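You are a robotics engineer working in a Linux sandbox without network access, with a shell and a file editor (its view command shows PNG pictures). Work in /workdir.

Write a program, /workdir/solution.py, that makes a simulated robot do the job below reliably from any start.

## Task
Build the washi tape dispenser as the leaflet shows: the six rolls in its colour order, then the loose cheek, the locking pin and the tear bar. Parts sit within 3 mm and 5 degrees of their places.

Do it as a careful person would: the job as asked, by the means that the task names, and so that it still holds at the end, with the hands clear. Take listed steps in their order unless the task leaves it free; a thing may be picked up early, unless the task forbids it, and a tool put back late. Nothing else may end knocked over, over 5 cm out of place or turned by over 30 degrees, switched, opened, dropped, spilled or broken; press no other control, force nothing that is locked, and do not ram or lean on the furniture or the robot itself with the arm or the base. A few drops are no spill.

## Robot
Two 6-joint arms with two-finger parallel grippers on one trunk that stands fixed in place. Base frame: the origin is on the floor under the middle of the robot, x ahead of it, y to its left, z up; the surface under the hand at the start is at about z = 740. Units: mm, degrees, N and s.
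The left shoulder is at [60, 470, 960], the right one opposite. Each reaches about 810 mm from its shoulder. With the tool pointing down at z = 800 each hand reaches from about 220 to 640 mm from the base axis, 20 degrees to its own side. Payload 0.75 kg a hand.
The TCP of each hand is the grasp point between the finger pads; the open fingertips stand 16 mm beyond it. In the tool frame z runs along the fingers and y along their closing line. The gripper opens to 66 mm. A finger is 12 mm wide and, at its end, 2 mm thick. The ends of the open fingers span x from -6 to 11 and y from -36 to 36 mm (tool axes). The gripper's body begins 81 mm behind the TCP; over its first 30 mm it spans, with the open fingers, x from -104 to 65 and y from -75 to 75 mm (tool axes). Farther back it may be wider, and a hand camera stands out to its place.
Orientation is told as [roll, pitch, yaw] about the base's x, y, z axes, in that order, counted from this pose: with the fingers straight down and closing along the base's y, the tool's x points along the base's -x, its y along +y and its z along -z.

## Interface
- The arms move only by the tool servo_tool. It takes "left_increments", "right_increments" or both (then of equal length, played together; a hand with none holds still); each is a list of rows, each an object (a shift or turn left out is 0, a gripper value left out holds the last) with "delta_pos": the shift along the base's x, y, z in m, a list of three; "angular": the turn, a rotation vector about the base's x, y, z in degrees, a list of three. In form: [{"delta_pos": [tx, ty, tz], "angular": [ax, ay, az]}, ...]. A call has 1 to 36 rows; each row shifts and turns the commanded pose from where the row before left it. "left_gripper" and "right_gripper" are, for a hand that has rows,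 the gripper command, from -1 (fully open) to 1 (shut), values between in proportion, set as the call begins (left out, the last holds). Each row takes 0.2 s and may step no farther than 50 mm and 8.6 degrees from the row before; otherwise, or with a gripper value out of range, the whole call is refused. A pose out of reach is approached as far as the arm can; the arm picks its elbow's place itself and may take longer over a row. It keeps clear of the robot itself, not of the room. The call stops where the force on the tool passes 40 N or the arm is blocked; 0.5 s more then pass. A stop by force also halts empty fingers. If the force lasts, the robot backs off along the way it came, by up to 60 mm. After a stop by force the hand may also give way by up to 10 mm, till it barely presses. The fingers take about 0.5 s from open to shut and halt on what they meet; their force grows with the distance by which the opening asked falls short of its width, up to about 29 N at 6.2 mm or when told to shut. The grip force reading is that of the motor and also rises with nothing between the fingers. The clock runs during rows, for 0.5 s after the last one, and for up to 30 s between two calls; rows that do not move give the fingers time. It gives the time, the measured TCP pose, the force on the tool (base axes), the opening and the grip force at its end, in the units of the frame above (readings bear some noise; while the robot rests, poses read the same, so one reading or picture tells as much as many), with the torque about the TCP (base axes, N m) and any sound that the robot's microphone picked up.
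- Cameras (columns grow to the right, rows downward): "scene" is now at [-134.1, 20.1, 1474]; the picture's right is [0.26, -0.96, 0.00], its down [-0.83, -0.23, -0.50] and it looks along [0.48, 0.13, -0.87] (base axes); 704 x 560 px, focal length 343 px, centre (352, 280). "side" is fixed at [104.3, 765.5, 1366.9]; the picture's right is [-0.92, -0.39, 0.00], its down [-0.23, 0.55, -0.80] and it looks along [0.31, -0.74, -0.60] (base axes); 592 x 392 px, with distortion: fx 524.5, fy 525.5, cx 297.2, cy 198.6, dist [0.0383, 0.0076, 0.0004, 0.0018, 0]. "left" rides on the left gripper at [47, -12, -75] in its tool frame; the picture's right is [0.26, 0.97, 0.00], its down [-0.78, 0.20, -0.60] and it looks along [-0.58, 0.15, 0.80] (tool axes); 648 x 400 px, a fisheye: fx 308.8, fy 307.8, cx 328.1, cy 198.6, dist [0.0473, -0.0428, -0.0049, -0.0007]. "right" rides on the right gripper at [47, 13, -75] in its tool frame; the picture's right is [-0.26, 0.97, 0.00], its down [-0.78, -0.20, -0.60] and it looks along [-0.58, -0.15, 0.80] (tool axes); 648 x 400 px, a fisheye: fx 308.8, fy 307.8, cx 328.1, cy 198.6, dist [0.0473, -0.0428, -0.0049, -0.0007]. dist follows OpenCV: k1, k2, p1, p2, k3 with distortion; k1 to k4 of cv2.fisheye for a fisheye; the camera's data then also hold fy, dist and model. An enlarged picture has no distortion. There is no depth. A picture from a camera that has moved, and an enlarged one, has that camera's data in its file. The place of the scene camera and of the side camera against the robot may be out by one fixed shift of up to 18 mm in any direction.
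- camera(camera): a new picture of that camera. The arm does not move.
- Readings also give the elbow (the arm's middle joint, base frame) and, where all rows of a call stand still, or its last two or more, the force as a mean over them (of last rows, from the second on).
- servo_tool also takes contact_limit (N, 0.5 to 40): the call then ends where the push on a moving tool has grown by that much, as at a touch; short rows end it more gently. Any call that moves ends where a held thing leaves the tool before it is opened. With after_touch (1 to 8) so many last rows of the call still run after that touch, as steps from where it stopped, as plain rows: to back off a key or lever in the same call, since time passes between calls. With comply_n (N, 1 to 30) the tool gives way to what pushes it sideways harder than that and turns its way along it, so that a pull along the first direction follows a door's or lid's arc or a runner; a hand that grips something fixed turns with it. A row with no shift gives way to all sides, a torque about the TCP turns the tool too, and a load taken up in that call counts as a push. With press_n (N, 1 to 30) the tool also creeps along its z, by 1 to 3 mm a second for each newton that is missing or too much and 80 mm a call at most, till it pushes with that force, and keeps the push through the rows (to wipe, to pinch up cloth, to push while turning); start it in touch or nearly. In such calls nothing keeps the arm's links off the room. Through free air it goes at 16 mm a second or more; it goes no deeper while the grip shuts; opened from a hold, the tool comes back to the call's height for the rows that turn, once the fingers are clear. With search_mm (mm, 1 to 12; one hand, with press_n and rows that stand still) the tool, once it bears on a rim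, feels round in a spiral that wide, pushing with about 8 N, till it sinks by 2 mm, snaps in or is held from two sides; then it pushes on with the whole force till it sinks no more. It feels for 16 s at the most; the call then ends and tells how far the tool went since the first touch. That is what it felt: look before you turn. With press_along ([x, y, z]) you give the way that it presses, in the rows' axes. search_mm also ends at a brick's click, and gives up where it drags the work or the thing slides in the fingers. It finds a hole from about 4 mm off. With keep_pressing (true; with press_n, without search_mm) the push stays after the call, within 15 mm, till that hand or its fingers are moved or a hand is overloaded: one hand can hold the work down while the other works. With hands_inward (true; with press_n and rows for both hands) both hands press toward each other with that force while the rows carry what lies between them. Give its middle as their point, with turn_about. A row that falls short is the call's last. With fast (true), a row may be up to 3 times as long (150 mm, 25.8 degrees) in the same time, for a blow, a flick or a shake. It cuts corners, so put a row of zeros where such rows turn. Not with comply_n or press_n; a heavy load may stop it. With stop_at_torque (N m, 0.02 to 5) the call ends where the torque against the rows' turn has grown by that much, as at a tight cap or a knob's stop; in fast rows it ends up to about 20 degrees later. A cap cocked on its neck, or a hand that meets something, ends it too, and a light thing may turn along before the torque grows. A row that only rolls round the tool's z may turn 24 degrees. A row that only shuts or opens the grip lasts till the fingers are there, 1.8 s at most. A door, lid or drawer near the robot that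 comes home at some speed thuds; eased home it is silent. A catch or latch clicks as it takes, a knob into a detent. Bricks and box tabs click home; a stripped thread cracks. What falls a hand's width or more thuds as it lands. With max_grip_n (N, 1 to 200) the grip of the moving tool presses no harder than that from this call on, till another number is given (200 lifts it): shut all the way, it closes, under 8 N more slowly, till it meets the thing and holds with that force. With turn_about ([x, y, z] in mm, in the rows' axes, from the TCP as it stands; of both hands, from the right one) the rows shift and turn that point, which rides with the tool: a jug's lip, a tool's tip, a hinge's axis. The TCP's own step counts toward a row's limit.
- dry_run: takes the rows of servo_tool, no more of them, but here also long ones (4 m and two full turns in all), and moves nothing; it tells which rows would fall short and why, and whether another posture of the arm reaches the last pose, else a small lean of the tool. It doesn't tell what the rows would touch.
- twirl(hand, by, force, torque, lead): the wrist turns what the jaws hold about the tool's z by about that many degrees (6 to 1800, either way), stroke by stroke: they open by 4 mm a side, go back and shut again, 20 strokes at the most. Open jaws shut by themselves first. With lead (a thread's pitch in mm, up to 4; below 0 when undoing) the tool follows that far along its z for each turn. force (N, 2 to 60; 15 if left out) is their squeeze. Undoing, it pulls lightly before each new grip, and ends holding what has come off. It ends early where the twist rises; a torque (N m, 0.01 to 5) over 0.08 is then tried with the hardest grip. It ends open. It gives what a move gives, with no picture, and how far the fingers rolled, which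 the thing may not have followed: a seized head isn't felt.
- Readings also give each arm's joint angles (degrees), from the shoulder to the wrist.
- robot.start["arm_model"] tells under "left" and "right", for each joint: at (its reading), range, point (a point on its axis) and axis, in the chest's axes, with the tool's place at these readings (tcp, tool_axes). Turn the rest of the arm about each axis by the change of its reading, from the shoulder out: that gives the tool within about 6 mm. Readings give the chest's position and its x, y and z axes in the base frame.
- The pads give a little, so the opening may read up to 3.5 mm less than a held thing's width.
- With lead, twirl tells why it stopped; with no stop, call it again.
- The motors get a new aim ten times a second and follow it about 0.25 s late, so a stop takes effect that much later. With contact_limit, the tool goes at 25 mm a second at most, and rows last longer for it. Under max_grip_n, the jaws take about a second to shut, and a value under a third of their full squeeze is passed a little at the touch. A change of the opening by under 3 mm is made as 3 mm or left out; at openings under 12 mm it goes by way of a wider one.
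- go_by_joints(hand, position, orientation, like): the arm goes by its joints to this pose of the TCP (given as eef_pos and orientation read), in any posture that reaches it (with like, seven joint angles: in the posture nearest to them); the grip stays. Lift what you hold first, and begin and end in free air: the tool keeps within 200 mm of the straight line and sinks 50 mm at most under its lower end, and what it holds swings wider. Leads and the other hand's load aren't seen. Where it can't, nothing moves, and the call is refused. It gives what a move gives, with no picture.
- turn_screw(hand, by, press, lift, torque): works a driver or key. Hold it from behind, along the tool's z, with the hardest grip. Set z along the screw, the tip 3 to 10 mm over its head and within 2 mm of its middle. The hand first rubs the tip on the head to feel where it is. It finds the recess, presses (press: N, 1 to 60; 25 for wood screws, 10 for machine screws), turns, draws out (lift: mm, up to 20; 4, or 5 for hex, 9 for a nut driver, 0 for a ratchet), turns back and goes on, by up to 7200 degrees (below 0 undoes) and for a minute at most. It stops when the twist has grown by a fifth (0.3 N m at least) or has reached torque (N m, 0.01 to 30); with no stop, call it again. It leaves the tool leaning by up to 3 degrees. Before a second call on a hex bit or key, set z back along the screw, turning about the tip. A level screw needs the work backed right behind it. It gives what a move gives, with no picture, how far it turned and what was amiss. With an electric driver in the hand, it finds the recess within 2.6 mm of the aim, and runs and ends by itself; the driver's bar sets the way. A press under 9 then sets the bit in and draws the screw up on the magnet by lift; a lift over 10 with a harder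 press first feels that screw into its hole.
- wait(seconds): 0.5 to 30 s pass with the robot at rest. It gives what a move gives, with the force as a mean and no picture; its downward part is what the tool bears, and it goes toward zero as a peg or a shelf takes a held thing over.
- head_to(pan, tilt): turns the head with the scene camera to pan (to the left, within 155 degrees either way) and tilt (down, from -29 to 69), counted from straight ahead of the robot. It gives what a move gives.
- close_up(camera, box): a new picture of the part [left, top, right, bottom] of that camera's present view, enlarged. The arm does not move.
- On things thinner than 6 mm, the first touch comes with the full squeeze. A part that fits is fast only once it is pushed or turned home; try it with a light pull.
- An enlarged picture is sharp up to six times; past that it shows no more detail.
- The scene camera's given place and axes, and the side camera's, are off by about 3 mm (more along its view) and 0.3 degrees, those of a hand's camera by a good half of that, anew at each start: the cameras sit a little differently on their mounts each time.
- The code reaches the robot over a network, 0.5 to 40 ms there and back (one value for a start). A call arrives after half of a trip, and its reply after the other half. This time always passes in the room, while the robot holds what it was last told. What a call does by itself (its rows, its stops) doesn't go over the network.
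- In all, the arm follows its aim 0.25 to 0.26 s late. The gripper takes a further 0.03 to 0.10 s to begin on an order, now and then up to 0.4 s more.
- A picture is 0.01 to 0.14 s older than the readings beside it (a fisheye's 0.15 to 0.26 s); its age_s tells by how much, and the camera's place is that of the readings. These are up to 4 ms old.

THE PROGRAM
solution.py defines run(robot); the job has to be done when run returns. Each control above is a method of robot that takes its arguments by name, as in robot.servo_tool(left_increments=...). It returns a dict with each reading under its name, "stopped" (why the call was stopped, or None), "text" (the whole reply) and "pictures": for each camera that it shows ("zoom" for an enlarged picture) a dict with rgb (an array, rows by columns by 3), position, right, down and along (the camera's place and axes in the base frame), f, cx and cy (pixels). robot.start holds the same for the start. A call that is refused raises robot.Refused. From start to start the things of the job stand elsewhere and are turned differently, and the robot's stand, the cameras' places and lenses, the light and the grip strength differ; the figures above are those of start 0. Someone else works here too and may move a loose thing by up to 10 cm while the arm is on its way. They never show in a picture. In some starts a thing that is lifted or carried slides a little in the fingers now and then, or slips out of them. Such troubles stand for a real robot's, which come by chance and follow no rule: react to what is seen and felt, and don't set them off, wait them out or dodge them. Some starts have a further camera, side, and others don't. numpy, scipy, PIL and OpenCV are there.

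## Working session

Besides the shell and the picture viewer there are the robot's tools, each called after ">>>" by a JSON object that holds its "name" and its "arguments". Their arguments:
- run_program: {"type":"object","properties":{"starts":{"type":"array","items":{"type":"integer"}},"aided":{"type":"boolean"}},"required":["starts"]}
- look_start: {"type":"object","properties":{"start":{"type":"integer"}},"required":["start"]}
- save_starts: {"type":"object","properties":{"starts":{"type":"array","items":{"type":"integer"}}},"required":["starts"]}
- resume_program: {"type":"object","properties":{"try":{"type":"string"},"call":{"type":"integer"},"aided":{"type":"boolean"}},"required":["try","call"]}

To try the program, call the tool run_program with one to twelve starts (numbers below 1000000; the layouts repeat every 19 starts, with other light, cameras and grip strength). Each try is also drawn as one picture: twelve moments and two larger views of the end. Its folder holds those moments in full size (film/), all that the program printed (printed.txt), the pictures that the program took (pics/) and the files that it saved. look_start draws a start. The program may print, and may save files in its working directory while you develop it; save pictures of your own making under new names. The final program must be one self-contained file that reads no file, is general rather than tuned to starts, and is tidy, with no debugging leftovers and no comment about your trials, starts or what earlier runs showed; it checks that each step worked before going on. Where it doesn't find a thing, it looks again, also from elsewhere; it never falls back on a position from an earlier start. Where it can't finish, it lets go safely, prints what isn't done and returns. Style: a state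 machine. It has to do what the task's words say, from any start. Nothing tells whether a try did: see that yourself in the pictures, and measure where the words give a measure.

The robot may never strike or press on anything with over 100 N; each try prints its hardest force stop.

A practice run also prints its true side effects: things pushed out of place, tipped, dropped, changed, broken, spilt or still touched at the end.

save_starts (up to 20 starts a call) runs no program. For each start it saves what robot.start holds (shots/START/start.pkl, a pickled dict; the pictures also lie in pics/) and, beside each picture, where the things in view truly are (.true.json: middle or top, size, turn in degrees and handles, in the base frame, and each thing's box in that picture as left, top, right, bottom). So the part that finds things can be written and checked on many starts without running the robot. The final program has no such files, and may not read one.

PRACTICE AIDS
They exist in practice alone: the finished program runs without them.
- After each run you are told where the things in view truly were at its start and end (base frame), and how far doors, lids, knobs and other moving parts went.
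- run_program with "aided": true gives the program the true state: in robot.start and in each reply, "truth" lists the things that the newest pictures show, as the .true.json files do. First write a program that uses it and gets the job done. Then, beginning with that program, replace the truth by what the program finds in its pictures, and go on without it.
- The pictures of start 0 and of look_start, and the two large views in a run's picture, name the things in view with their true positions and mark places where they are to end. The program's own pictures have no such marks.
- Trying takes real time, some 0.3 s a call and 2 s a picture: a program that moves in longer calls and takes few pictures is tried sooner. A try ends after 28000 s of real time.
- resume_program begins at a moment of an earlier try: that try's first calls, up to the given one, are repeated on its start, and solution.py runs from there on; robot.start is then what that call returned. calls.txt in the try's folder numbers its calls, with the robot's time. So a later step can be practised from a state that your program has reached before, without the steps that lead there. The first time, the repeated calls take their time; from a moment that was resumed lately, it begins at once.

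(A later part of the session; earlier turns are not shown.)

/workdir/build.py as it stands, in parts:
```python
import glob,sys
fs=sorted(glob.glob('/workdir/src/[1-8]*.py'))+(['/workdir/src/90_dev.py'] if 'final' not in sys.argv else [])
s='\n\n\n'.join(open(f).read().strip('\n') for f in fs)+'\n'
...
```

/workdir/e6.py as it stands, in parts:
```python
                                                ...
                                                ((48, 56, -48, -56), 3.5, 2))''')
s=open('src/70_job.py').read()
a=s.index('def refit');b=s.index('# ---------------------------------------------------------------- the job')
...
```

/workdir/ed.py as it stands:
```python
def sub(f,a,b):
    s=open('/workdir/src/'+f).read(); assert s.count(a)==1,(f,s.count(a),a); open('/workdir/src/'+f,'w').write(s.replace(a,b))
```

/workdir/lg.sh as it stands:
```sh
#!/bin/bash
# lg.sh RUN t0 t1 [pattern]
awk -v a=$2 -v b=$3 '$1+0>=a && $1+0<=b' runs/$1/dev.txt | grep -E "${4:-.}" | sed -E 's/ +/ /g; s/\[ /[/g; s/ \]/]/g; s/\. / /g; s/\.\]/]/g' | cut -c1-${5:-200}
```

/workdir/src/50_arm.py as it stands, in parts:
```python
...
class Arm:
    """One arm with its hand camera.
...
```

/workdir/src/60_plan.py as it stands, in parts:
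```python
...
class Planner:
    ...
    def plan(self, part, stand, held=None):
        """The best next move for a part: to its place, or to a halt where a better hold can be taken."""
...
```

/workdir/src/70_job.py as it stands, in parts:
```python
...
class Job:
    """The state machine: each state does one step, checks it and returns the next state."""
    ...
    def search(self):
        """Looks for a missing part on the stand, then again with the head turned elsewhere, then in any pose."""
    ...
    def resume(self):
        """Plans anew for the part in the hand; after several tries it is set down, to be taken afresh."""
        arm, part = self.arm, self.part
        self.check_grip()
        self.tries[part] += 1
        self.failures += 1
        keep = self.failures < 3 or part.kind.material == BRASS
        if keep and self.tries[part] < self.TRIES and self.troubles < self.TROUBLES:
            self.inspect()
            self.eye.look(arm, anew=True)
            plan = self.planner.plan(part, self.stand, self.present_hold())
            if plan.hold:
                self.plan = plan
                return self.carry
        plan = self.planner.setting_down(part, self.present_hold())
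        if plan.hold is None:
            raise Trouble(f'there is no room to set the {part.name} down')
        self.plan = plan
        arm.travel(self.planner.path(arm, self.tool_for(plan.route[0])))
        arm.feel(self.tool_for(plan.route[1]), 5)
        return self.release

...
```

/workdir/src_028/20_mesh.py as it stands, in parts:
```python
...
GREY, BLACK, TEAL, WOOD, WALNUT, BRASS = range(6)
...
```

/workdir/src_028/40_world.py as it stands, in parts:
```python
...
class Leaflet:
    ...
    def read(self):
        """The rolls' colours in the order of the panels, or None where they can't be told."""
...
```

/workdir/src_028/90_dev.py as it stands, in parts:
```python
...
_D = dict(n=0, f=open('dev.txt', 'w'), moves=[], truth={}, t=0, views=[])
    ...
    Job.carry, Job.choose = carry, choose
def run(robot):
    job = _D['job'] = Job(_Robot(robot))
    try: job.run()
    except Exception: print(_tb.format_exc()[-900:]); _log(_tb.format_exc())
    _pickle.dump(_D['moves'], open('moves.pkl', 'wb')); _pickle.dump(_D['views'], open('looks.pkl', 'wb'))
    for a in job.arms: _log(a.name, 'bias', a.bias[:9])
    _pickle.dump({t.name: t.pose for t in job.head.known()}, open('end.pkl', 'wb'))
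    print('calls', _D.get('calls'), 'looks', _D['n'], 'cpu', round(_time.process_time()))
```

```bash
cd /workdir && python3 - <<'EOF'
from ed import sub
sub('70_job.py', "keep = self.failures < 3 or part.kind.material == BRASS", "keep = self.failures % 3 > 0 or part.kind.material == BRASS")
EOF
python3 build.py && (DRAW=1 timeout 550 python3 p1.py > p1_new.txt; diff p1_new.txt p1_now.txt | head -20; wc -l p1_new.txt p1_now.txt)
```

```text
2121 lines
1,13c1,13
<  0  383  -12   162 | r1.1 l0.9 l0.8 r0.6 l0.6 r0.6 r0.3 l0.4 l0.0 519 537 534 583 6s
<  1  354  107   -93 | l2.3 l1.0 l1.3 r2.4 l1.0 l1.1 r1.1 l0.4 l0.0 540 470 572 607 9s
<  2  496   44   -81 | r5.3 l7.6l2.4 l8.2l2.8 r2.2 l7.7r2.5 r1.8 r3.8 l6.9 l0.2 686 616 626 630 14s
<  3  387  -21   -48 | r1.3 r1.3 lT8.1r0.7 r0.9 r4.3 r1.3 r1.5 r6.6 l0.2 676 625 551 518 16s
<  4  360    0    69 | r5.0l1.1 l0.6 l0.6 r4.5l0.6 l0.6 r6.2 rT12.1l0.1 l0.5 l0.6 112.0 left 0.0 14s
<  5  375   15   -15 | r1.9 l2.5 l2.5 r1.5 l2.5 r1.5 r1.3 l1.2 l0.8 97.0 left 0.2 5s
<  6  396   57   -44 | r1.8 l4.3l1.0 l4.3l1.0 r1.3 l4.3 r1.2 r1.7 l1.4 l0.0 619 567 620 588 14s
<  7  330   15    94 | r4.5l1.2 l0.6 l0.6 r3.0 l0.6 r2.9 rT9.4l0.6 l0.4 l0.0 127.0 left 0.2 9s
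<  8  375  -15    10 | r4.0 l1.5 l1.6 r2.3 l1.6 r2.3 r1.4 l1.1 l2.8 116.0 left 0.3 6s
<  9  360   75   -66 | r1.7 l2.0 l2.0 r1.0 l2.0 r0.9 r0.1 l0.4 l0.0 86.0 left 0.4 6s
< 10  330  -45    94 | r2.2 l0.9 l0.7 r1.3 l0.6 r1.3 r1.7 l0.4 l0.4 148.0 left 0.7 5s
< 11  405   75   -76 | r3.0 l2.4 l2.4 r2.2 l2.4 r1.1 r0.4 l0.8 l0.0 94.0 left 0.8 8s
< 12  330  -45    94 | r2.2 l0.9 l0.8 r1.3 l0.7 r1.3 r3.7 l0.4 l0.4 105.0 right 0.3 5s
---
>  0  383  -12   162 | r1.1 l0.9 l0.8 r0.6 l0.6 r0.6 r0.3 l0.4 l0.0 519 537 534 583 8s
>  1  354  107   -93 | l2.3 l1.0 l1.3 r2.4 l1.0 l1.1 r1.1 l0.4 l0.0 540 470 572 607 11s
>  2  496   44   -81 | r5.3 l7.6l2.4 l8.2l2.8 r2.2 l7.7r2.5 r1.8 r3.8 l6.9 l0.2 686 616 626 630 16s
>  3  387  -21   -48 | r1.3 r1.3 lT8.1r0.7 r0.9 r4.3 r1.3 r1.5 r6.6 l0.2 676 625 551 518 21s
>  4  360    0    69 | r5.0l1.1 l0.6 l0.6 r4.5l0.6 l0.6 r6.2 rT12.1l0.1 l0.5 l0.6 112.0 left 0.0 17s
  19 p1_new.txt
  19 p1_now.txt
  38 total
```

>>> {"name": "run_program", "arguments": {"starts": [135]}}

```text
start 135: the program ran to its end; ended at 968 s after 659 calls; force stops 0; side effects: none; picture: runs/031_start135/film.png
truly, at the start (base frame, mm): dispenser stand middle [497.0, 44.0, 782.0], turned -81.0 degrees; washi roll middle [556.0, -206.0, 767.0], turned -75.0 degrees; washi roll middle [347.0, 129.0, 767.0], turned -14.0 degrees; washi roll middle [240.0, 155.0, 767.0], turned -14.0 degrees; washi roll middle [570.0, -259.0, 767.0], turned -75.0 degrees; washi roll middle [293.0, 142.0, 767.0], turned -14.0 degrees; washi roll middle [541.0, -153.0, 767.0], turned -75.0 degrees; loose cheek middle [647.0, -92.0, 776.0], turned -49.0 degrees; locking pin middle [448.0, 203.0, 790.0], turned -42.0 degrees; tear bar middle [375.0, 268.0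, 776.0], turned -42.0 degrees; roll rest middle [293.0, 142.0, 745.0], turned -14.0 degrees; parts block middle [392.0, 253.0, 753.0], turned -42.0 degrees; roll rest middle [556.0, -206.0, 745.0], turned -75.0 degrees; leaflet middle [603.0, 331.0, 873.0], turned -31.0 degrees
truly, at the end (base frame, mm): dispenser stand middle [448.0, 60.0, 782.0], turned -81.0 degrees; washi roll middle [447.0, 113.0, 794.0], turned 9.0 degrees; washi roll middle [450.0, 98.0, 794.0], turned 9.0 degrees; washi roll middle [452.0, 82.0, 794.0], turned 9.0 degrees; washi roll middle [454.0, 66.0, 794.0], turned 9.0 degrees; washi roll middle [457.0, 50.0, 794.0], turned 9.0 degrees; washi roll middle [459.0, 35.0, 794.0], turned 9.0 degrees; loose cheek middle [451.0, 18.0, 788.0], turned -81.0 degrees; locking pin middle [463.0, 7.0, 798.0], turned 71.0 degrees; tear bar middle [415.0, 67.0, 800.0], turned -81.0 degrees; parts block middle [392.0, 253.0, 753.0], turned -42.0 degrees; leaflet middle [603.0, 331.0, 873.0], turned -31.0 degrees; roll rest middle [293.0, 143.0, 745.0], turned -12.0 degrees
The dispenser is built.
calls 659 looks 83 cpu 114
```

```bash
cd /workdir && diff <(sed 's/ [0-9]*s$//' p1_new.txt) <(sed 's/ [0-9]*s$//' p1_now.txt) && echo same; ./lg.sh 031_start135 0 10000 "plan|TROUBLE|NOTE|== (resume|recover|draw)" 200; ./lg.sh 028_start135 222 290 "." 220
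```

```text
same
 15.8 == draw_near blue roll call 19
 87.1 == draw_near blue roll call 56
 87.1 plan right 3.4 stand [-52.1 7 55.2] lean 30 38 cpu 1.4
 186.9 plan left 1.3 stand [-52.1 7 55.2] lean 13 13 cpu 0.8
 237.8 plan left 3.7 stand [-36.4 7 55.2] lean 10 34 cpu 2.3
 331.3 plan left 3.0 stand [-20.4 7 55.2] lean 10 34 cpu 2.5
 424.3 plan right 1.6 stand [-4.4 7 55.2] lean 20 31 cpu 0.5
 515.5 plan left 3.2 stand [11.8 7 55.2] lean 10 34 cpu 2.8
 604.1 plan right 1.3 stand [27.8 7 55.2] lean 13 19 cpu 0.5
 690.3 plan right 3.9 stand [42 7 56.3] lean 32 33 cpu 0.1
 771.9 plan left 1.8 stand [55.2 7 14] lean 21 22 cpu 0.2
 887.2 plan left 0.0 stand [-12.5 -32 45] lean 1 1 cpu 0.4
 222.3 travel right 49 miss [4.2 6.6 1 0.2 0.8 -0.2] lead [1.2 0.6 -13.6 -0.4 -0.5 0.1]
 222.3 == choose blue roll call 138
 222.3 inspect 16 blue roll [-0.3 0 0]
 222.3 == prepare yellow roll call 144
 222.3 plan left 4.8 stand [-8.1 7 55.2] lean 20 26 cpu 2.7
 222.3 == pick yellow roll call 144
 236.1 travel left 35 miss [-0.3 4 2.4 0.2 -0.1 -0.2] lead [2.5 -3.1 -13.7 0.3 -0.4 0.3]
 236.1 look 17 c147 | yel 0.90/631 || grip tool [-2.2 6.5 1.9 -1.1 1.4 2.2] w 62.1
 240.3 look 18 c149 | yel 0.87/740 || grip tool [-0.4 1.9 -0.2 -0.8 -0 -0.3] w 62.1
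 247.0 feel True 5 [-0.6 0.6 0.1 -0 -0 0] F [-1.7, 3.2, 1.7]
 252.0 feel True 3 [0 -0 -0.1 0 -0 0] F [1.2, -0.9, -2.9]
 252.0 == carry yellow roll call 158
 261.7 travel left 40 miss [-0.2 1.7 -5.8 1 0 0.1] lead [3.5 -6.9 -9.5 -0.7 -0.4 0.2]
 261.7 look 19 c161 | sta 0.89/721 || grip [1 0.2 1.4 0 -5.9 0.1] tool [1.6 -1.3 -1.9 0.8 0.1 -0.1] at [88.5 9.1 92.6] [16.5 -3.8 -1.2] w 41.4
 261.7 == insert yellow roll call 161
 268.6 feel True 5 [0.5 0.1 1.1 -0.3 -0.3 0.2] F [-2.9, 7.7, 1.4]
 268.6 look 20 c167 | sta 0.83/700 || grip [-1.1 0.5 -1.4 -0 -1.2 -0.2] tool [-0.3 0.6 -0.3 -0.1 -0.4 0.1] at [84.2 7.6 58.4] [16.5 -1.8 0.4] w 41.4
 270.6 feel True 1 [-1 0.1 -0.8 -0 0 -0.2] F [-5.0, 9.6, 0.6]
 270.6 look 21 c169 | sta 0.82/715 | yel 0.96/546 || grip [0.3 0.3 -4.7 0 -3.3 0.1] tool [-0 0.2 -0 0.1 -0 -0] at [82.4 5.2 59.4] [16 -3.3 -0.7] w 40.0
 270.6 TROUBLE Trouble('the left arm cannot reach there')
 270.6 == recover yellow roll call 169
 275.4 TROUBLE Trouble('the left arm cannot reach there')
 275.4 == recover yellow roll call 172
 278.6 NOTE None []
 289.7 travel left 84 miss [-8.6 -253.9 -169.3 2.5 -7.9 -23.4] lead [3.7 -0.2 -5.2 -0.7 -0.2 0.8]
 289.7 == resume yellow roll call 175
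 289.7 inspect 22 blue roll [-0.3 0 0]
 289.7 look 23 c181 || grip [-0.4 -0.9 -0.5 0 -0.1 0.1] tool [0 0 0 0 0 0] w 40.0
 289.7 plan left 9.4 table [460 40 761.2] lean 8 10 cpu 7.2
 289.7 == carry yellow roll call 182
```

View /workdir/runs/031_start135/film.png

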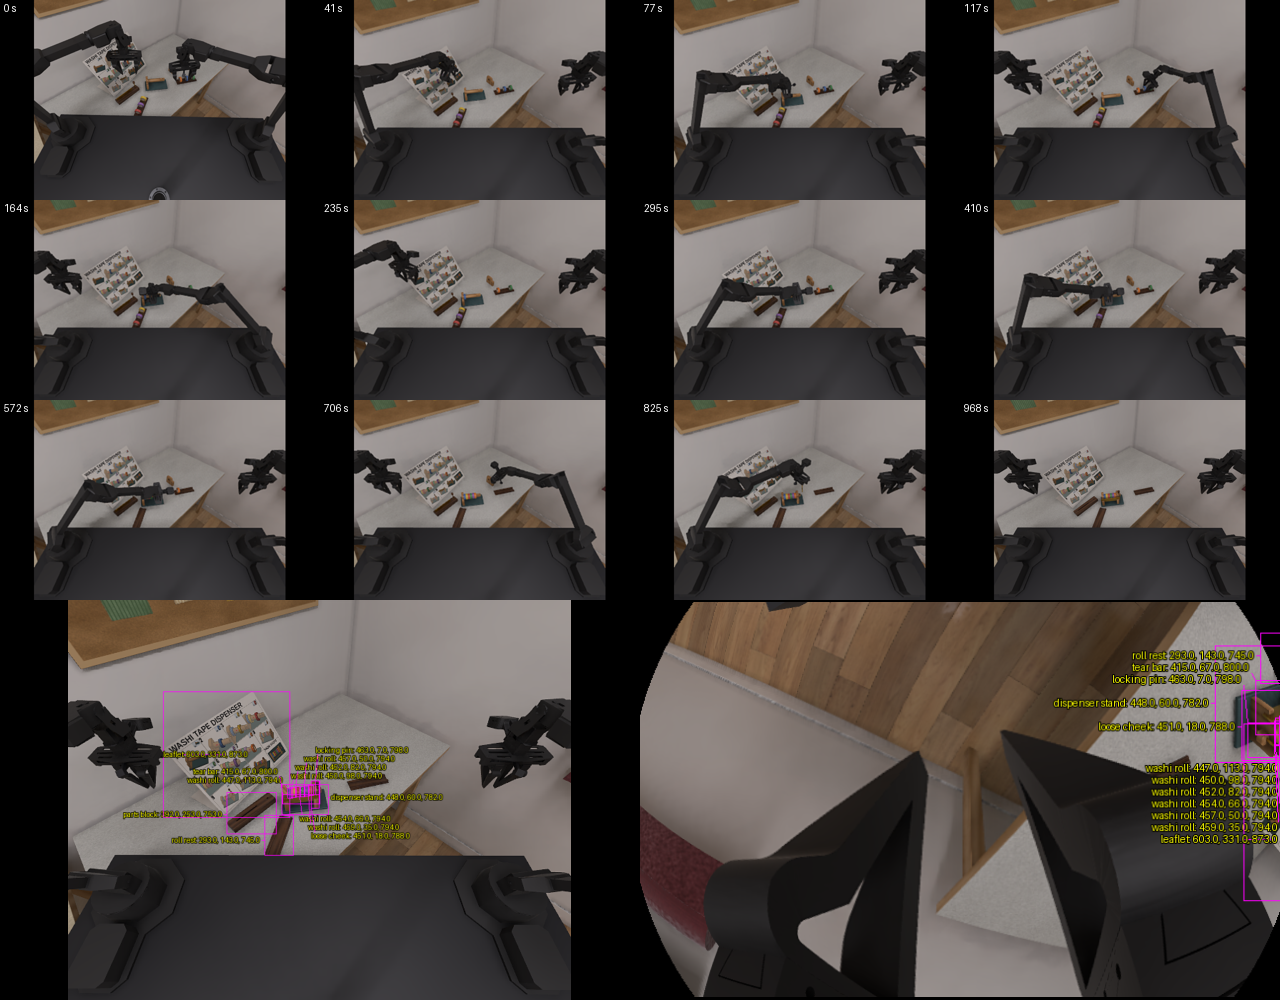

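```bash
cd /workdir && python3 - <<'EOF'
from ed import sub
sub('90_dev.py', "def run(robot):\n    job = _D['job']", '''FAULT = True
if FAULT:
    _bring, _reaches, _back = Job.bring, Arm.reaches, Job.back_out
    def bring(s, stage):
        hit = _D.setdefault('hit', [])
        k = [st is stage for st in s.plan.route].index(True)
        if s.part not in hit and s.plan.anchor is s.stand and not s.nudging and k == 2 + len(hit) % 2 and s.order.index(s.part) not in (2, 3, 4):
            hit.append(s.part); _D['far'] = True
            if len(hit) % 3 != 2: s.failures = 2
        return _bring(s, stage)
    def reaches(s, tool): return not _D.get('far') and _reaches(s, tool)
    def back_out(s):
        try: return _back(s)
        finally: _D['far'] = False
    Job.bring, Arm.reaches, Job.back_out = bring, reaches, back_out
def run(robot):
    job = _D['job']''')
EOF
python3 build.py
```

```text
2136 lines
```

>>> {"name": "run_program", "arguments": {"starts": [135,140]}}

```text
start 135: the program ran to its end; ended at 1534 s after 1006 calls; force stops 0; side effects: none; picture: runs/032_start135/film.png
truly, at the start (base frame, mm): dispenser stand middle [497.0, 44.0, 782.0], turned -81.0 degrees; washi roll middle [556.0, -206.0, 767.0], turned -75.0 degrees; washi roll middle [347.0, 129.0, 767.0], turned -14.0 degrees; washi roll middle [240.0, 155.0, 767.0], turned -14.0 degrees; washi roll middle [570.0, -259.0, 767.0], turned -75.0 degrees; washi roll middle [293.0, 142.0, 767.0], turned -14.0 degrees; washi roll middle [541.0, -153.0, 767.0], turned -75.0 degrees; loose cheek middle [647.0, -92.0, 776.0], turned -49.0 degrees; locking pin middle [448.0, 203.0, 790.0], turned -42.0 degrees; tear bar middle [375.0, 268.0, 776.0], turned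 -42.0 degrees; roll rest middle [293.0, 142.0, 745.0], turned -14.0 degrees; parts block middle [392.0, 253.0, 753.0], turned -42.0 degrees; roll rest middle [556.0, -206.0, 745.0], turned -75.0 degrees; leaflet middle [603.0, 331.0, 873.0], turned -31.0 degrees
truly, at the end (base frame, mm): dispenser stand middle [446.0, 61.0, 782.0], turned -81.0 degrees; washi roll middle [445.0, 113.0, 794.0], turned 9.0 degrees; washi roll middle [448.0, 98.0, 794.0], turned 9.0 degrees; washi roll middle [450.0, 83.0, 794.0], turned 9.0 degrees; washi roll middle [453.0, 65.0, 794.0], turned 9.0 degrees; washi roll middle [455.0, 50.0, 794.0], turned 9.0 degrees; washi roll middle [457.0, 35.0, 794.0], turned 9.0 degrees; loose cheek middle [449.0, 18.0, 788.0], turned -81.0 degrees; locking pin middle [462.0, 7.0, 798.0], turned 57.0 degrees; tear bar middle [413.0, 68.0, 800.0], turned 98.0 degrees; parts block middle [394.0, 253.0, 753.0], turned -42.0 degrees; leaflet middle [603.0, 331.0, 873.0], turned -31.0 degrees; roll rest middle [293.0, 141.0, 745.0], turned -14.0 degrees
[blue roll c80 n9] insert: the right arm cannot reach on with the blue roll
[yellow roll c255 n29] insert: the left arm cannot reach on with the yellow roll
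[orange roll c583 n73] insert: the right arm cannot reach on with the orange roll
[cheek c714 n86] insert: the right arm cannot reach on with the cheek
[pin c848 n99] insert: the left arm cannot reach on with the pin
[tear bar c953 n113] insert: the left arm cannot reach on with the tear bar
The dispenser is built.
calls 1006 looks 121 cpu 168

start 140: the program ran to its end; ended at 1851 s after 1262 calls; force stops 0; side effects: none; picture: runs/032_start140/film.png
truly, at the start (base frame, mm): dispenser stand middle [451.0, 55.0, 782.0], turned 94.0 degrees; washi roll middle [338.0, -257.0, 767.0], turned -114.0 degrees; washi roll middle [309.0, 214.0, 767.0], turned -94.0 degrees; washi roll middle [317.0, 324.0, 767.0], turned -94.0 degrees; washi roll middle [316.0, -307.0, 767.0], turned -114.0 degrees; washi roll middle [313.0, 269.0, 767.0], turned -94.0 degrees; washi roll middle [360.0, -207.0, 767.0], turned -114.0 degrees; loose cheek middle [396.0, -111.0, 776.0], turned -98.0 degrees; locking pin middle [556.0, 155.0, 790.0], turned -92.0 degrees; tear bar middle [559.0, 253.0, 776.0], turned -92.0 degrees; roll rest middle [338.0, -257.0, 745.0], turned -114.0 degrees; roll rest middle [313.0, 269.0, 745.0], turned -94.0 degrees; leaflet middle [726.0, -55.0, 873.0], turned -95.0 degrees
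truly, at the end (base frame, mm): dispenser stand middle [307.0, 16.0, 782.0], turned 95.0 degrees; washi roll middle [305.0, -36.0, 794.0], turned -175.0 degrees; washi roll middle [303.0, -20.0, 794.0], turned 5.0 degrees; washi roll middle [302.0, -4.0, 794.0], turned 5.0 degrees; washi roll middle [301.0, 11.0, 794.0], turned 5.0 degrees; washi roll middle [300.0, 27.0, 794.0], turned 5.0 degrees; washi roll middle [298.0, 43.0, 794.0], turned -175.0 degrees; loose cheek middle [307.0, 59.0, 788.0], turned 95.0 degrees; locking pin middle [296.0, 70.0, 798.0], turned -27.0 degrees; tear bar middle [340.0, 7.0, 800.0], turned 95.0 degrees; roll rest middle [314.0, 269.0, 745.0], turned -94.0 degrees; roll rest middle [340.0, -258.0, 745.0], turned -115.0 degrees; parts block middle [557.0, 231.0, 753.0], turned -92.0 degrees
[blue roll c99 n9] insert: the right arm cannot reach on with the blue roll
[yellow roll c271 n28] insert: the left arm cannot reach on with the yellow roll
[orange roll c517 n63] insert: the right arm cannot reach on with the orange roll
[orange roll c578 n72] insert: the left arm cannot reach on with the orange roll
[cheek c745 n91] insert: the left arm cannot reach on with the cheek
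[cheek c970 n119] insert: the cheek does not go in
[pin c1048 n130] carry: the left arm stopped: stopped in row 7 (left hand): the held thing left the tool; the commanded pose is now the measured one
[pin c1106 n136] insert: the left arm cannot reach on with the pin
[tear bar c1203 n149] insert: the left arm cannot reach on with the tear bar
The dispenser is built.
calls 1262 looks 157 cpu 215
```

```bash
cd /workdir && ./lg.sh 032_start140 0 10000 "plan|TROUBLE|NOTE|== (resume|recover|draw|search)" 200 | tail -42
```

```text
 419.7 == resume yellow roll call 286
 419.7 plan left 1.7 stand [-36.4 7 55.2] lean 1 19 cpu 2.4
 482.9 plan left 0.7 stand [-20.4 7 55.2] lean 10 19 cpu 0.5
 559.7 plan right 3.7 stand [-4.4 7 55.2] lean 13 19 cpu 1.9
 646.4 plan left 0.6 stand [11.8 7 55.2] lean 10 19 cpu 0.7
 714.6 plan right 3.5 stand [27.8 7 55.2] lean 11 19 cpu 2.0
 750.5 TROUBLE Trouble('the right arm cannot reach on with the orange roll')
 750.5 == recover orange roll call 517
 765.5 == resume orange roll call 520
 765.5 plan right 9.0 table [440 0 761.2] lean 1 8 cpu 5.3
 813.9 plan left 0.8 stand [27.8 7 55.2] lean 13 19 cpu 1.8
 860.6 TROUBLE Trouble('the left arm cannot reach on with the orange roll')
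 860.6 == recover orange roll call 578
 883.0 == resume orange roll call 591
 904.6 plan left 0.0 table [420 200 762.1] lean 1 1 cpu 0.5
 919.3 plan left 0.8 stand [27.8 7 55.2] lean 10 10 cpu 0.7
 997.0 plan right 8.6 table [480 0 783] lean 16 16 cpu 1.5
1058.3 plan left 0.8 stand [42 7 56.3] lean 16 16 cpu 0.4
1120.6 TROUBLE Trouble('the left arm cannot reach on with the cheek')
1120.6 == recover cheek call 745
1141.9 == resume cheek call 757
1159.9 plan left 0.0 table [428.2 220.1 789.6] lean 1 1 cpu 0.3
1174.6 plan left 0.0 stand [42 7 56.3] lean 0 0 cpu 0.4
1419.5 TROUBLE Trouble('the cheek does not go in')
1419.5 == recover cheek call 970
1430.6 == resume cheek call 972
1430.6 plan left 4.9 stand [42 7 56.3] lean 1 39 cpu 1.7
1500.8 plan left 0.4 stand [55.2 7 14] lean 14 14 cpu 0.2
1540.5 NOTE stopped in row 7 (left hand): the held thing left the tool; the commanded pose is now the measured one ['heard: thud', 'stopped in row 7 (left hand): the held thing left the tool; the comm
1540.5 TROUBLE Trouble('the left arm stopped: stopped in row 7 (left hand): the held thing left the tool; the commanded pose is now the measured one')
1540.5 == recover pin call 1048
1559.5 == search pin call 1063
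1571.0 plan left 7.4 stand [55.2 7 14] lean 39 48 cpu 0.1
1620.0 TROUBLE Trouble('the left arm cannot reach on with the pin')
1620.0 == recover pin call 1106
1642.1 == resume pin call 1115
1642.1 plan left 4.6 stand [55.2 7 14] lean 3 48 cpu 1.3
1710.1 plan left 0.0 stand [-12.5 -32 45] lean 2 0 cpu 0.2
1760.6 TROUBLE Trouble('the left arm cannot reach on with the tear bar')
1760.6 == recover tear bar call 1203
1781.8 == resume tear bar call 1213
1781.8 plan left 0.9 stand [-12.5 -32 45] lean 3 1 cpu 1.3
```

```bash
cd /workdir && ./lg.sh 032_start140 1159 1505 "." 230
```

```text
1159.9 feel True 9 [-0 -0.2 0.7 -0 -0.1 -0.3] F [1.1, 0.1, 3.4]
1159.9 plan left 0.0 table [428.2 220.1 789.6] lean 1 1 cpu 0.3
1159.9 == release cheek call 768
1165.9 feel True 4 [0.9 -0.8 1.1 -0.3 -0.5 0] F [0.7, -0.4, -3.7]
1174.6 travel left 32 miss [2.6 -2.2 -2.1 0.2 0.1 0] lead [2.6 -2.6 -12.6 0.5 -0.5 -0.1]
1174.6 == choose cheek call 775
1174.6 inspect 92 blue roll [-0.3 0 -0] yellow roll [-0.7 -0 0] red roll [-0.4 -0 0] green roll [0.8 0 -0] purple roll [0.1 -0 0] orange roll [0.4 0 -0]
1174.6 == prepare cheek call 781
1174.6 plan left 0.0 stand [42 7 56.3] lean 0 0 cpu 0.4
1174.6 == pick cheek call 781
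1184.8 travel left 31 miss [-2.4 1.8 0.5 0.1 0.1 0.3] lead [4.5 -4.1 -13 0.5 -0.5 -0.4]
1184.8 look 93 c783 | che 0.95/843 || grip tool [1.1 2.2 -0.7 -0.9 0.2 -0] w 49.7
1187.3 look 94 c785 | che 0.94/633 || grip tool [0.6 -0.6 0 0.7 0.1 -0.1] w 49.7
1196.3 feel True 7 [0.2 -0.3 -0.5 -0.1 -0.1 0] F [-2.8, 0.4, 1.2]
1200.2 feel True 2 [-0.4 -0 -0.4 0.1 0.2 0] F [-1.6, 1.1, -4.0]
1200.2 == carry cheek call 795
1203.8 travel left 13 miss [2 0.7 1.1 -0 -0.1 -0.2] lead [4.7 -5.9 -13.7 0.5 -0.5 -0.1]
1203.8 look 95 c797 | sta 0.89/830 | che 0.97/563 || grip [1.8 -1 9.2 0.9 -34.5 -0.7] tool [0.4 1.4 0.6 -0.1 0.3 -0] at [99.8 -1 56.2] [-34.4 1.1 0.6] w 15.4
1203.8 == insert cheek call 797
1233.2 feel True 23 [1.2 0.6 0.5 -0 -0.1 0.3] F [1.2, 6.7, 5.8]
1233.2 look 96 c821 | sta 0.68/379 | che 0.48/376 || grip [0.2 -4.5 -0.6 -0.1 -5.6 -0.3] tool [-1.1 0.1 0.3 0.2 -0.5 -0.2] at [79 6.3 53.5] [-6.3 -0.4 0.2] w 16.7
1242.8 feel False 6 [-1.8 -3.9 0.9 0.3 -3 -0] F [3.2, 0.8, 1.3]
1242.8 look 97 c828 | sta 0.76/403 | che 0.57/402 || grip [-0.2 -0.4 0 -0 -0.3 0.1] tool [-0.2 -0 0.3 0.2 0 -0.1] at [79 8.7 55] [-3.3 -0.2 -0.3] w 16.7
1250.9 feel False 5 [-2.7 -3.8 0.9 0.2 -1.4 -0.3] F [1.0, 4.2, 1.3]
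1250.9 look 98 c834 | sta 0.83/417 | che 0.60/540 || grip [-4.5 -1.2 -4 0.1 -2.6 1.3] tool [-0.1 0.2 0.1 0.2 0 -0.1] at [79.3 3.8 54.9] [-4.1 0.6 -1.5] w 16.5
1258.9 feel False 5 [0.6 -4.7 1.4 -0.3 -2.6 -1.2] F [-2.2, 8.2, -0.7]
1258.9 look 99 c840 | sta 0.85/418 | che 0.56/521 || grip [-0.2 0.1 0.3 -0 -1 -0] tool [-0.2 0.2 0.3 0.1 -0 -0.1] at [79.5 6.7 55.6] [-3.6 0.4 -1.3] w 16.5
1267.3 feel False 5 [-1 -19.4 -24.7 -0.3 -2.7 -1.5] F [0.8, 4.6, 1.5]
1267.3 look 100 c846 | sta 0.86/426 | che 0.58/555 || grip [-3.5 2.2 5.6 -0.9 2.8 -0.6] tool [-0.1 -0.3 0.2 0.1 -0.1 -0] at [84 10.8 55.1] [0.1 -0.6 -1.7] w 15.9
1275.4 feel False 5 [-5.1 -17.7 -27 0.4 0.2 -1.8] F [4.2, 2.3, 0.6]
1275.4 look 101 c852 | sta 0.88/446 | che 0.53/556 || grip [-0.6 0.6 0.6 -0.6 -1.7 0.2] tool [-0 0.2 0.1 -0 -0 0] at [85.5 13.7 57.2] [-1.5 -0.8 -2.4] w 15.9
1288.3 feel False 9 [-4.6 -15.3 -17.2 -0.1 -1 -1.6] F [2.0, -0.7, -0.6]
1288.3 look 102 c862 | sta 0.88/482 | che 0.58/587 || grip [-0.3 2.4 -0.4 -0.6 -1.4 -1.5] tool [0.4 -0.1 -0.2 0.1 1 -0.1] at [88.2 11.8 67.7] [-1.5 -1.3 -1] w 15.4
1299.2 feel True 7 [0.1 -0.6 -0.2 -0.3 0 -0.1] F [6.0, -5.9, -3.6]
1299.2 look 103 c870 | sta 0.91/503 | che 0.58/600 || grip [-0 -0.2 -0 -0 0 -0] tool [-0.8 0.3 -0.1 -0.5 -0.9 0.1] at [99.4 7.9 85.1] [-0.8 0.8 0.2] w 15.7
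1309.0 feel True 6 [-0.4 0.5 0.3 -0.1 0.1 0.1] F [-5.9, 6.0, 2.6]
1309.0 look 104 c877 | sta 0.90/418 | che 0.74/740 || grip [0.5 1.1 0.6 -0.6 3 -0.6] tool [-0 0.1 0.3 0.4 0 -0.2] at [85 8 59.4] [3.1 -1.1 -0.4] w 15.4
1317.5 feel True 5 [-0.1 -0.3 -0.2 -0.1 -0 -0.1] F [-1.7, 1.7, 1.3]
1317.5 look 105 c883 | sta 0.81/387 | che 0.79/740 || grip [6.7 -0.3 -0.5 -0.2 -2.3 0.7] tool [-0 -0.2 -0.1 0.2 -0 -0] at [82.9 11.7 59.6] [-2.4 0.3 -0.7] w 15.4
1326.1 feel True 5 [-0.6 -0.5 1.1 -0.2 0.1 0.1] F [-2.5, 1.7, 6.0]
1326.1 look 106 c889 | sta 0.87/420 | che 0.78/732 || grip [0 -0.3 -0.4 0 1.1 0.2] tool [-0.1 -0.1 0.4 0.3 -0 -0.1] at [82.3 7.5 59.4] [1.1 0 -0.2] w 15.4
1332.0 feel True 4 [0.8 -0.4 1.9 -0.3 0.1 0] F [-1.7, 1.4, 9.1]
1332.0 look 107 c894 | sta 0.85/409 | che 0.77/672 || grip [0.5 -0.2 -0.4 0.1 0.7 -0.2] tool [0.2 -0 -0 0.1 0 -0] at [82.2 6.1 59.7] [0.8 0.1 0.1] w 15.4
1342.6 feel True 8 [0.2 -0.1 -1.2 -0.1 0.1 0] F [6.7, -5.9, -2.5]
1342.6 look 108 c903 | sta 0.91/480 | che 0.81/767 || grip [-0.4 0.7 -0.3 -0 -0.1 0.1] tool [-0.5 0.2 0 -0.7 -0.1 0.3] at [100.7 7.1 84.7] [-0.1 0.8 0.4] w 15.4
1354.2 feel True 9 [-0.2 -1 1.9 -0.3 0.1 0.1] F [-0.7, 0.5, 7.5]
1354.2 look 109 c913 | sta 0.85/426 | che 0.89/828 || grip [0.4 -0.3 1 0 -0.3 -0.7] tool [-0 0.2 0.1 0.6 -0 -0.2] at [81.8 8.1 58] [-0.2 -0.7 0.3] w 15.4
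1360.0 feel True 4 [-0.5 -1 1.3 -0.3 0.1 -0] F [-1.0, 0.7, 9.6]
1360.0 look 110 c918 | sta 0.85/424 | che 0.86/522 || grip [-0.1 0 -0.2 0 -0.3 -0.1] tool [-0.1 -0.2 0.2 0.2 0 -0.1] at [81.9 7.5 58.2] [-0.2 -0.1 -0.1] w 15.4
1365.8 feel True 4 [0.2 -0.5 1.4 -0.2 -0 0] F [4.4, -3.5, 14.3]
1365.8 look 111 c923 | sta 0.86/422 | che 0.86/525 || grip [0.1 0.1 0.1 -0 0.1 0.2] tool [0.2 -0.1 0 0.1 0 -0] at [82.4 6.7 58.2] [0.1 0.2 -0.2] w 15.4
1371.7 feel True 4 [0.9 0.3 1.5 -0.1 0 0.1] F [-4.4, 4.9, 9.4]
1371.7 look 112 c928 | sta 0.86/417 | che 0.78/661 || grip [-0.1 -0 -0.7 0.1 0.5 0.1] tool [-0.2 -0.1 0.2 0.1 0 -0.1] at [83.2 5.8 59.1] [0.5 0.1 -0] w 15.4
1378.6 feel False 5 [4.4 -11.8 -26.4 0.4 -0.3 -0.2] F [2.2, -1.1, 1.0]
1378.6 look 113 c934 | sta 0.87/430 | che 0.78/753 || grip [0 -0.3 -0.2 0 0.2 0.1] tool [0.1 0.2 0.2 0 -0 -0.1] at [88.2 3.4 59.8] [-0.1 -0.3 -0.4] w 15.4
1385.5 feel False 5 [4.1 -6.8 -26.8 0.8 -0.5 -0.4] F [4.2, -3.9, 2.9]
1385.5 look 114 c940 | sta 0.88/462 | che 0.86/825 || grip [0.3 -0.4 -1 0.1 1.5 0.2] tool [0.1 0.1 0.1 -0.1 -0 0] at [93.2 3.1 60.7] [0.9 -0.5 -0.5] w 15.4
1392.4 feel False 5 [5.6 -3.2 -26 0.8 -0 -0.7] F [2.0, -1.5, -0.4]
1392.4 look 115 c946 | sta 0.88/577 | che 0.88/770 || grip [0.3 0.3 -0 0 0.5 0.1] tool [-0.1 0.2 -0.6 -0.7 -0.1 0.3] at [97.3 2.5 59.8] [0.4 0 -0.3] w 15.4
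1399.1 feel False 5 [5.6 0.2 -26.4 0.6 -0.5 -0.4] F [3.5, -3.3, -0.4]
1399.1 look 116 c952 | sta 0.90/593 | che 0.85/844 || grip [-0 -0.2 -0.3 0.1 -0.2 -0.1] tool [-0.1 0.5 0 -0.2 -0 0] at [100.4 1.4 59.2] [-0.7 -0.4 -0.2] w 15.4
1405.9 feel False 5 [6.3 3.4 -26.5 1 -1.1 -0.3] F [2.3, -2.7, 0.3]
1405.9 look 117 c958 | sta 0.88/602 | che 0.86/860 || grip [0 0.1 -0 0 -0 0] tool [0.1 0.1 -0 -0.1 -0 0] at [103.4 0.3 58.5] [-1.2 -0.8 -0.2] w 15.4
1412.7 feel False 5 [6.8 5.5 -25 1.4 -1.6 -0.3] F [2.5, -0.4, 0.0]
1412.7 look 118 c964 | sta 0.89/599 | che 0.86/869 || grip [-0 -0.2 -0 0 -0 -0.1] tool [-0.1 0.2 -0 0 -0 -0] at [105.4 -0.3 59.4] [-1.8 -1.3 -0.3] w 15.4
1419.5 feel False 5 [7.2 7.3 -25.7 1.8 -2 -0.5] F [2.8, -2.9, 0.1]
1419.5 look 119 c970 | sta 0.88/590 | che 0.89/895 || grip [0.1 0.2 -0 -0 -0 0.1] tool [0 -0.1 0.3 -0 -0 -0] at [107.4 -0.9 58.8] [-2.2 -1.6 -0.5] w 15.4
1419.5 TROUBLE Trouble('the cheek does not go in')
1419.5 == recover cheek call 970
1430.6 travel left 42 miss [3.2 -2 -2.3 0.1 0.3 -0] lead [2.1 -4.3 -11.9 0.4 -0.7 -0.1]
1430.6 == resume cheek call 972
1430.6 inspect 120 blue roll [-0.3 0 0] yellow roll [-0.7 -0 0] red roll [-0.4 -0 0] green roll [0.9 0 -0] purple roll [0.2 -0 0] orange roll [0.4 -0 0]
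1430.6 look 121 c977 | che 0.88/894 || grip [0.1 -0.4 0.1 -0 0.3 0.1] tool [0 0 0 0 0 0] w 15.4
1430.6 plan left 4.9 stand [42 7 56.3] lean 1 39 cpu 1.7
1430.6 == carry cheek call 977
1442.5 travel left 40 miss [-1.2 2.4 -1.3 -0 -0 0.2] lead [3.1 -6.2 -10.9 0.4 -0.7 -0.2]
1442.5 look 122 c980 | sta 0.92/584 | che 0.79/522 || grip [-0.1 0.1 -0.4 0 -0.2 -0.3] tool [-1.1 0.9 0.4 0 -0.3 -0.3] at [103.3 8.7 85.1] [-0.4 -0.2 0.3] w 15.4
1442.5 == insert cheek call 980
1455.2 feel False 10 [0.9 0.3 3.2 -0.3 -0.1 0.1] F [0.2, -1.5, -1.2]
1455.2 look 123 c991 | sta 0.89/452 | che 0.72/653 || grip [0.2 0.2 0.7 -0 0.4 0.2] tool [0 -0.1 0.3 0.7 0 -0.3] at [83.7 6.5 60] [0.3 -0.3 -0.5] w 15.4
1463.7 feel False 5 [0.5 -0.6 2.7 -0.3 -0.1 0.1] F [-0.8, -0.9, 0.0]
1463.7 look 124 c997 | sta 0.86/437 | che 0.92/845 || grip [-0.4 0.9 2.6 -0.3 -0.2 -0.7] tool [0.2 -0 0.4 0.3 0 -0.1] at [82.8 7.6 57.3] [-0.3 -0.7 0.4] w 15.4
1470.7 feel True 5 [0.5 0.2 1.1 -0.1 0.1 -0.1] F [3.9, -2.4, 2.3]
1470.7 look 125 c1003 | sta 0.75/296 | che 0.83/333 || grip [-0.2 -0 -0.1 0 -0.3 -0] tool [-0.4 -0.2 -0.1 0.7 -0.2 -0] at [68.1 6.8 57] [-0.4 -0.6 -0.1] w 15.4
1475.9 feel True 3 [-0.2 0.4 0.9 0 -0 0.3] F [-7.2, 8.8, 4.2]
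1475.9 look 126 c1007 | sta 0.84/459 | che 0.77/225 || grip [-0.1 -0.2 -0.1 -0 -0.2 -0] tool [-0.5 0.4 -0.5 -1.5 -0.5 0.3] at [50 7.6 56.3] [-0.7 1.5 0.8] w 15.4
1479.8 feel True 2 [0.1 -0 0.5 -0.2 -0.2 -0.1] F [-7.8, 9.1, 4.8]
1479.8 look 127 c1010 | sta 0.92/378 | che 0.87/450 || grip [-0.1 0.4 0.2 0 -0.4 0] tool [-0.2 0.3 0.2 -0.2 -0.2 -0.1] at [42.7 7.2 56.2] [-0.7 0.5 -0.1] w 15.4
1479.8 == release cheek call 1010
1487.0 feel True 4 [-0.7 -0.6 -0.6 -0.1 -0 0.1] F [-8.0, 7.6, 0.3]
1500.8 travel left 53 miss [1.8 -2.8 1.8 -0 -0 -0.3] lead [2.2 -3.9 -11.8 0.3 -0.5 -0.1]
1500.8 == choose cheek call 1018
1500.8 inspect 128 blue roll [-0.3 0 -0] yellow roll [-0.7 -0 0] red roll [-0.4 -0 0] green roll [0.9 0 -0] purple roll [0.2 -0 0] orange roll [0.1 -0 0] cheek [-0.7 0.1 -0]
1500.8 == prepare pin call 1022
1500.8 plan left 0.4 stand [55.2 7 14] lean 14 14 cpu 0.2
1500.8 == pick pin call 1022
```

```bash
cd /workdir && cat > /tmp/sl.py <<'EOF'
import glob,re,numpy as np
rows=[]
for f in sorted(glob.glob('runs/0[23]*/dev.txt')):
    run=f.split('/')[1]
    if run[:3] in('020','021'): continue
    L=open(f).read().split('\n'); 
    for i,l in enumerate(L):
        m=re.search(r'== carry (.*) call',l)
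        if not m: continue
        for j in range(i+1,min(i+6,len(L))):
            if '==' in L[j]: break
            g=re.search(r'grip \[([^\]]*)\]',L[j])
            if g:
                v=np.array(g.group(1).split(),float)
                # outcome
                out='';n=0
                for k in range(j+1,len(L)):
                    if ' look ' in L[k]: n+=1
                    if 'TROUBLE' in L[k]: out=L[k][15:70];break
                    if '== release' in L[k]: out='ok';break
                rows.append((run,m.group(1),L[j][:7],np.linalg.norm(v[:3]),np.linalg.norm(v[3:]),n,out));break
print(len(rows))
for kind in ('roll','cheek','pin','bar'):
    r=[x for x in rows if kind in x[1]]
    print(kind,len(r),'mm',np.percentile([x[3] for x in r],[50,90,97,100]).round(1),'deg',np.percentile([x[4] for x in r],[50,90,97,100]).round(1))
for x in rows:
    if x[3]>6 or x[4]>11: print(x[0],x[1],x[2],round(x[3],1),round(x[4],1),x[5],x[6])
EOF
python3 /tmp/sl.py
```

```text
470
roll 292 mm [ 1.3  2.7  4.8 12.5] deg [ 0.4  1.2  2.8 12. ]
cheek 77 mm [ 1.1  3.1  7.3 12.9] deg [ 0.5  1.5  3.  34.5]
pin 57 mm [ 0.9  3.8  6.5 15.8] deg [0.7 2.1 2.6 4. ]
bar 44 mm [1.  3.7 5.2 8.9] deg [0.4 1.6 2.7 3.3]
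022_start40 yellow roll  227.8  6.1 6.7 6 ok
022_start45 pin  852.4  15.8 2.6 6 ok
022_start52 tear bar 1026.0  8.9 0.9 1 Trouble('the tear bar is not seen in the left hand')
023_start60 blue roll  118.1  6.4 2.2 4 ok
024_start77 blue roll  130.0  6.1 1.1 5 ok
026_start117 cheek  552.0  12.9 0.7 24 Trouble('the cheek does not go in')
027_start114 yellow roll  389.2  12.5 2.4 1 ok
027_start117 cheek  553.6  8.1 2.9 6 ok
028_start131 green roll  476.9  9.3 8.3 4 ok
028_start140 pin  846.3  10.1 4.0 27 Trouble('the pin does not go in')
032_start140 orange roll  750.5  3.5 12.0 0 Trouble('the right arm cannot reach on with the orange 
032_start140 cheek 1203.8  9.4 34.5 24 Trouble('the cheek does not go in')
```

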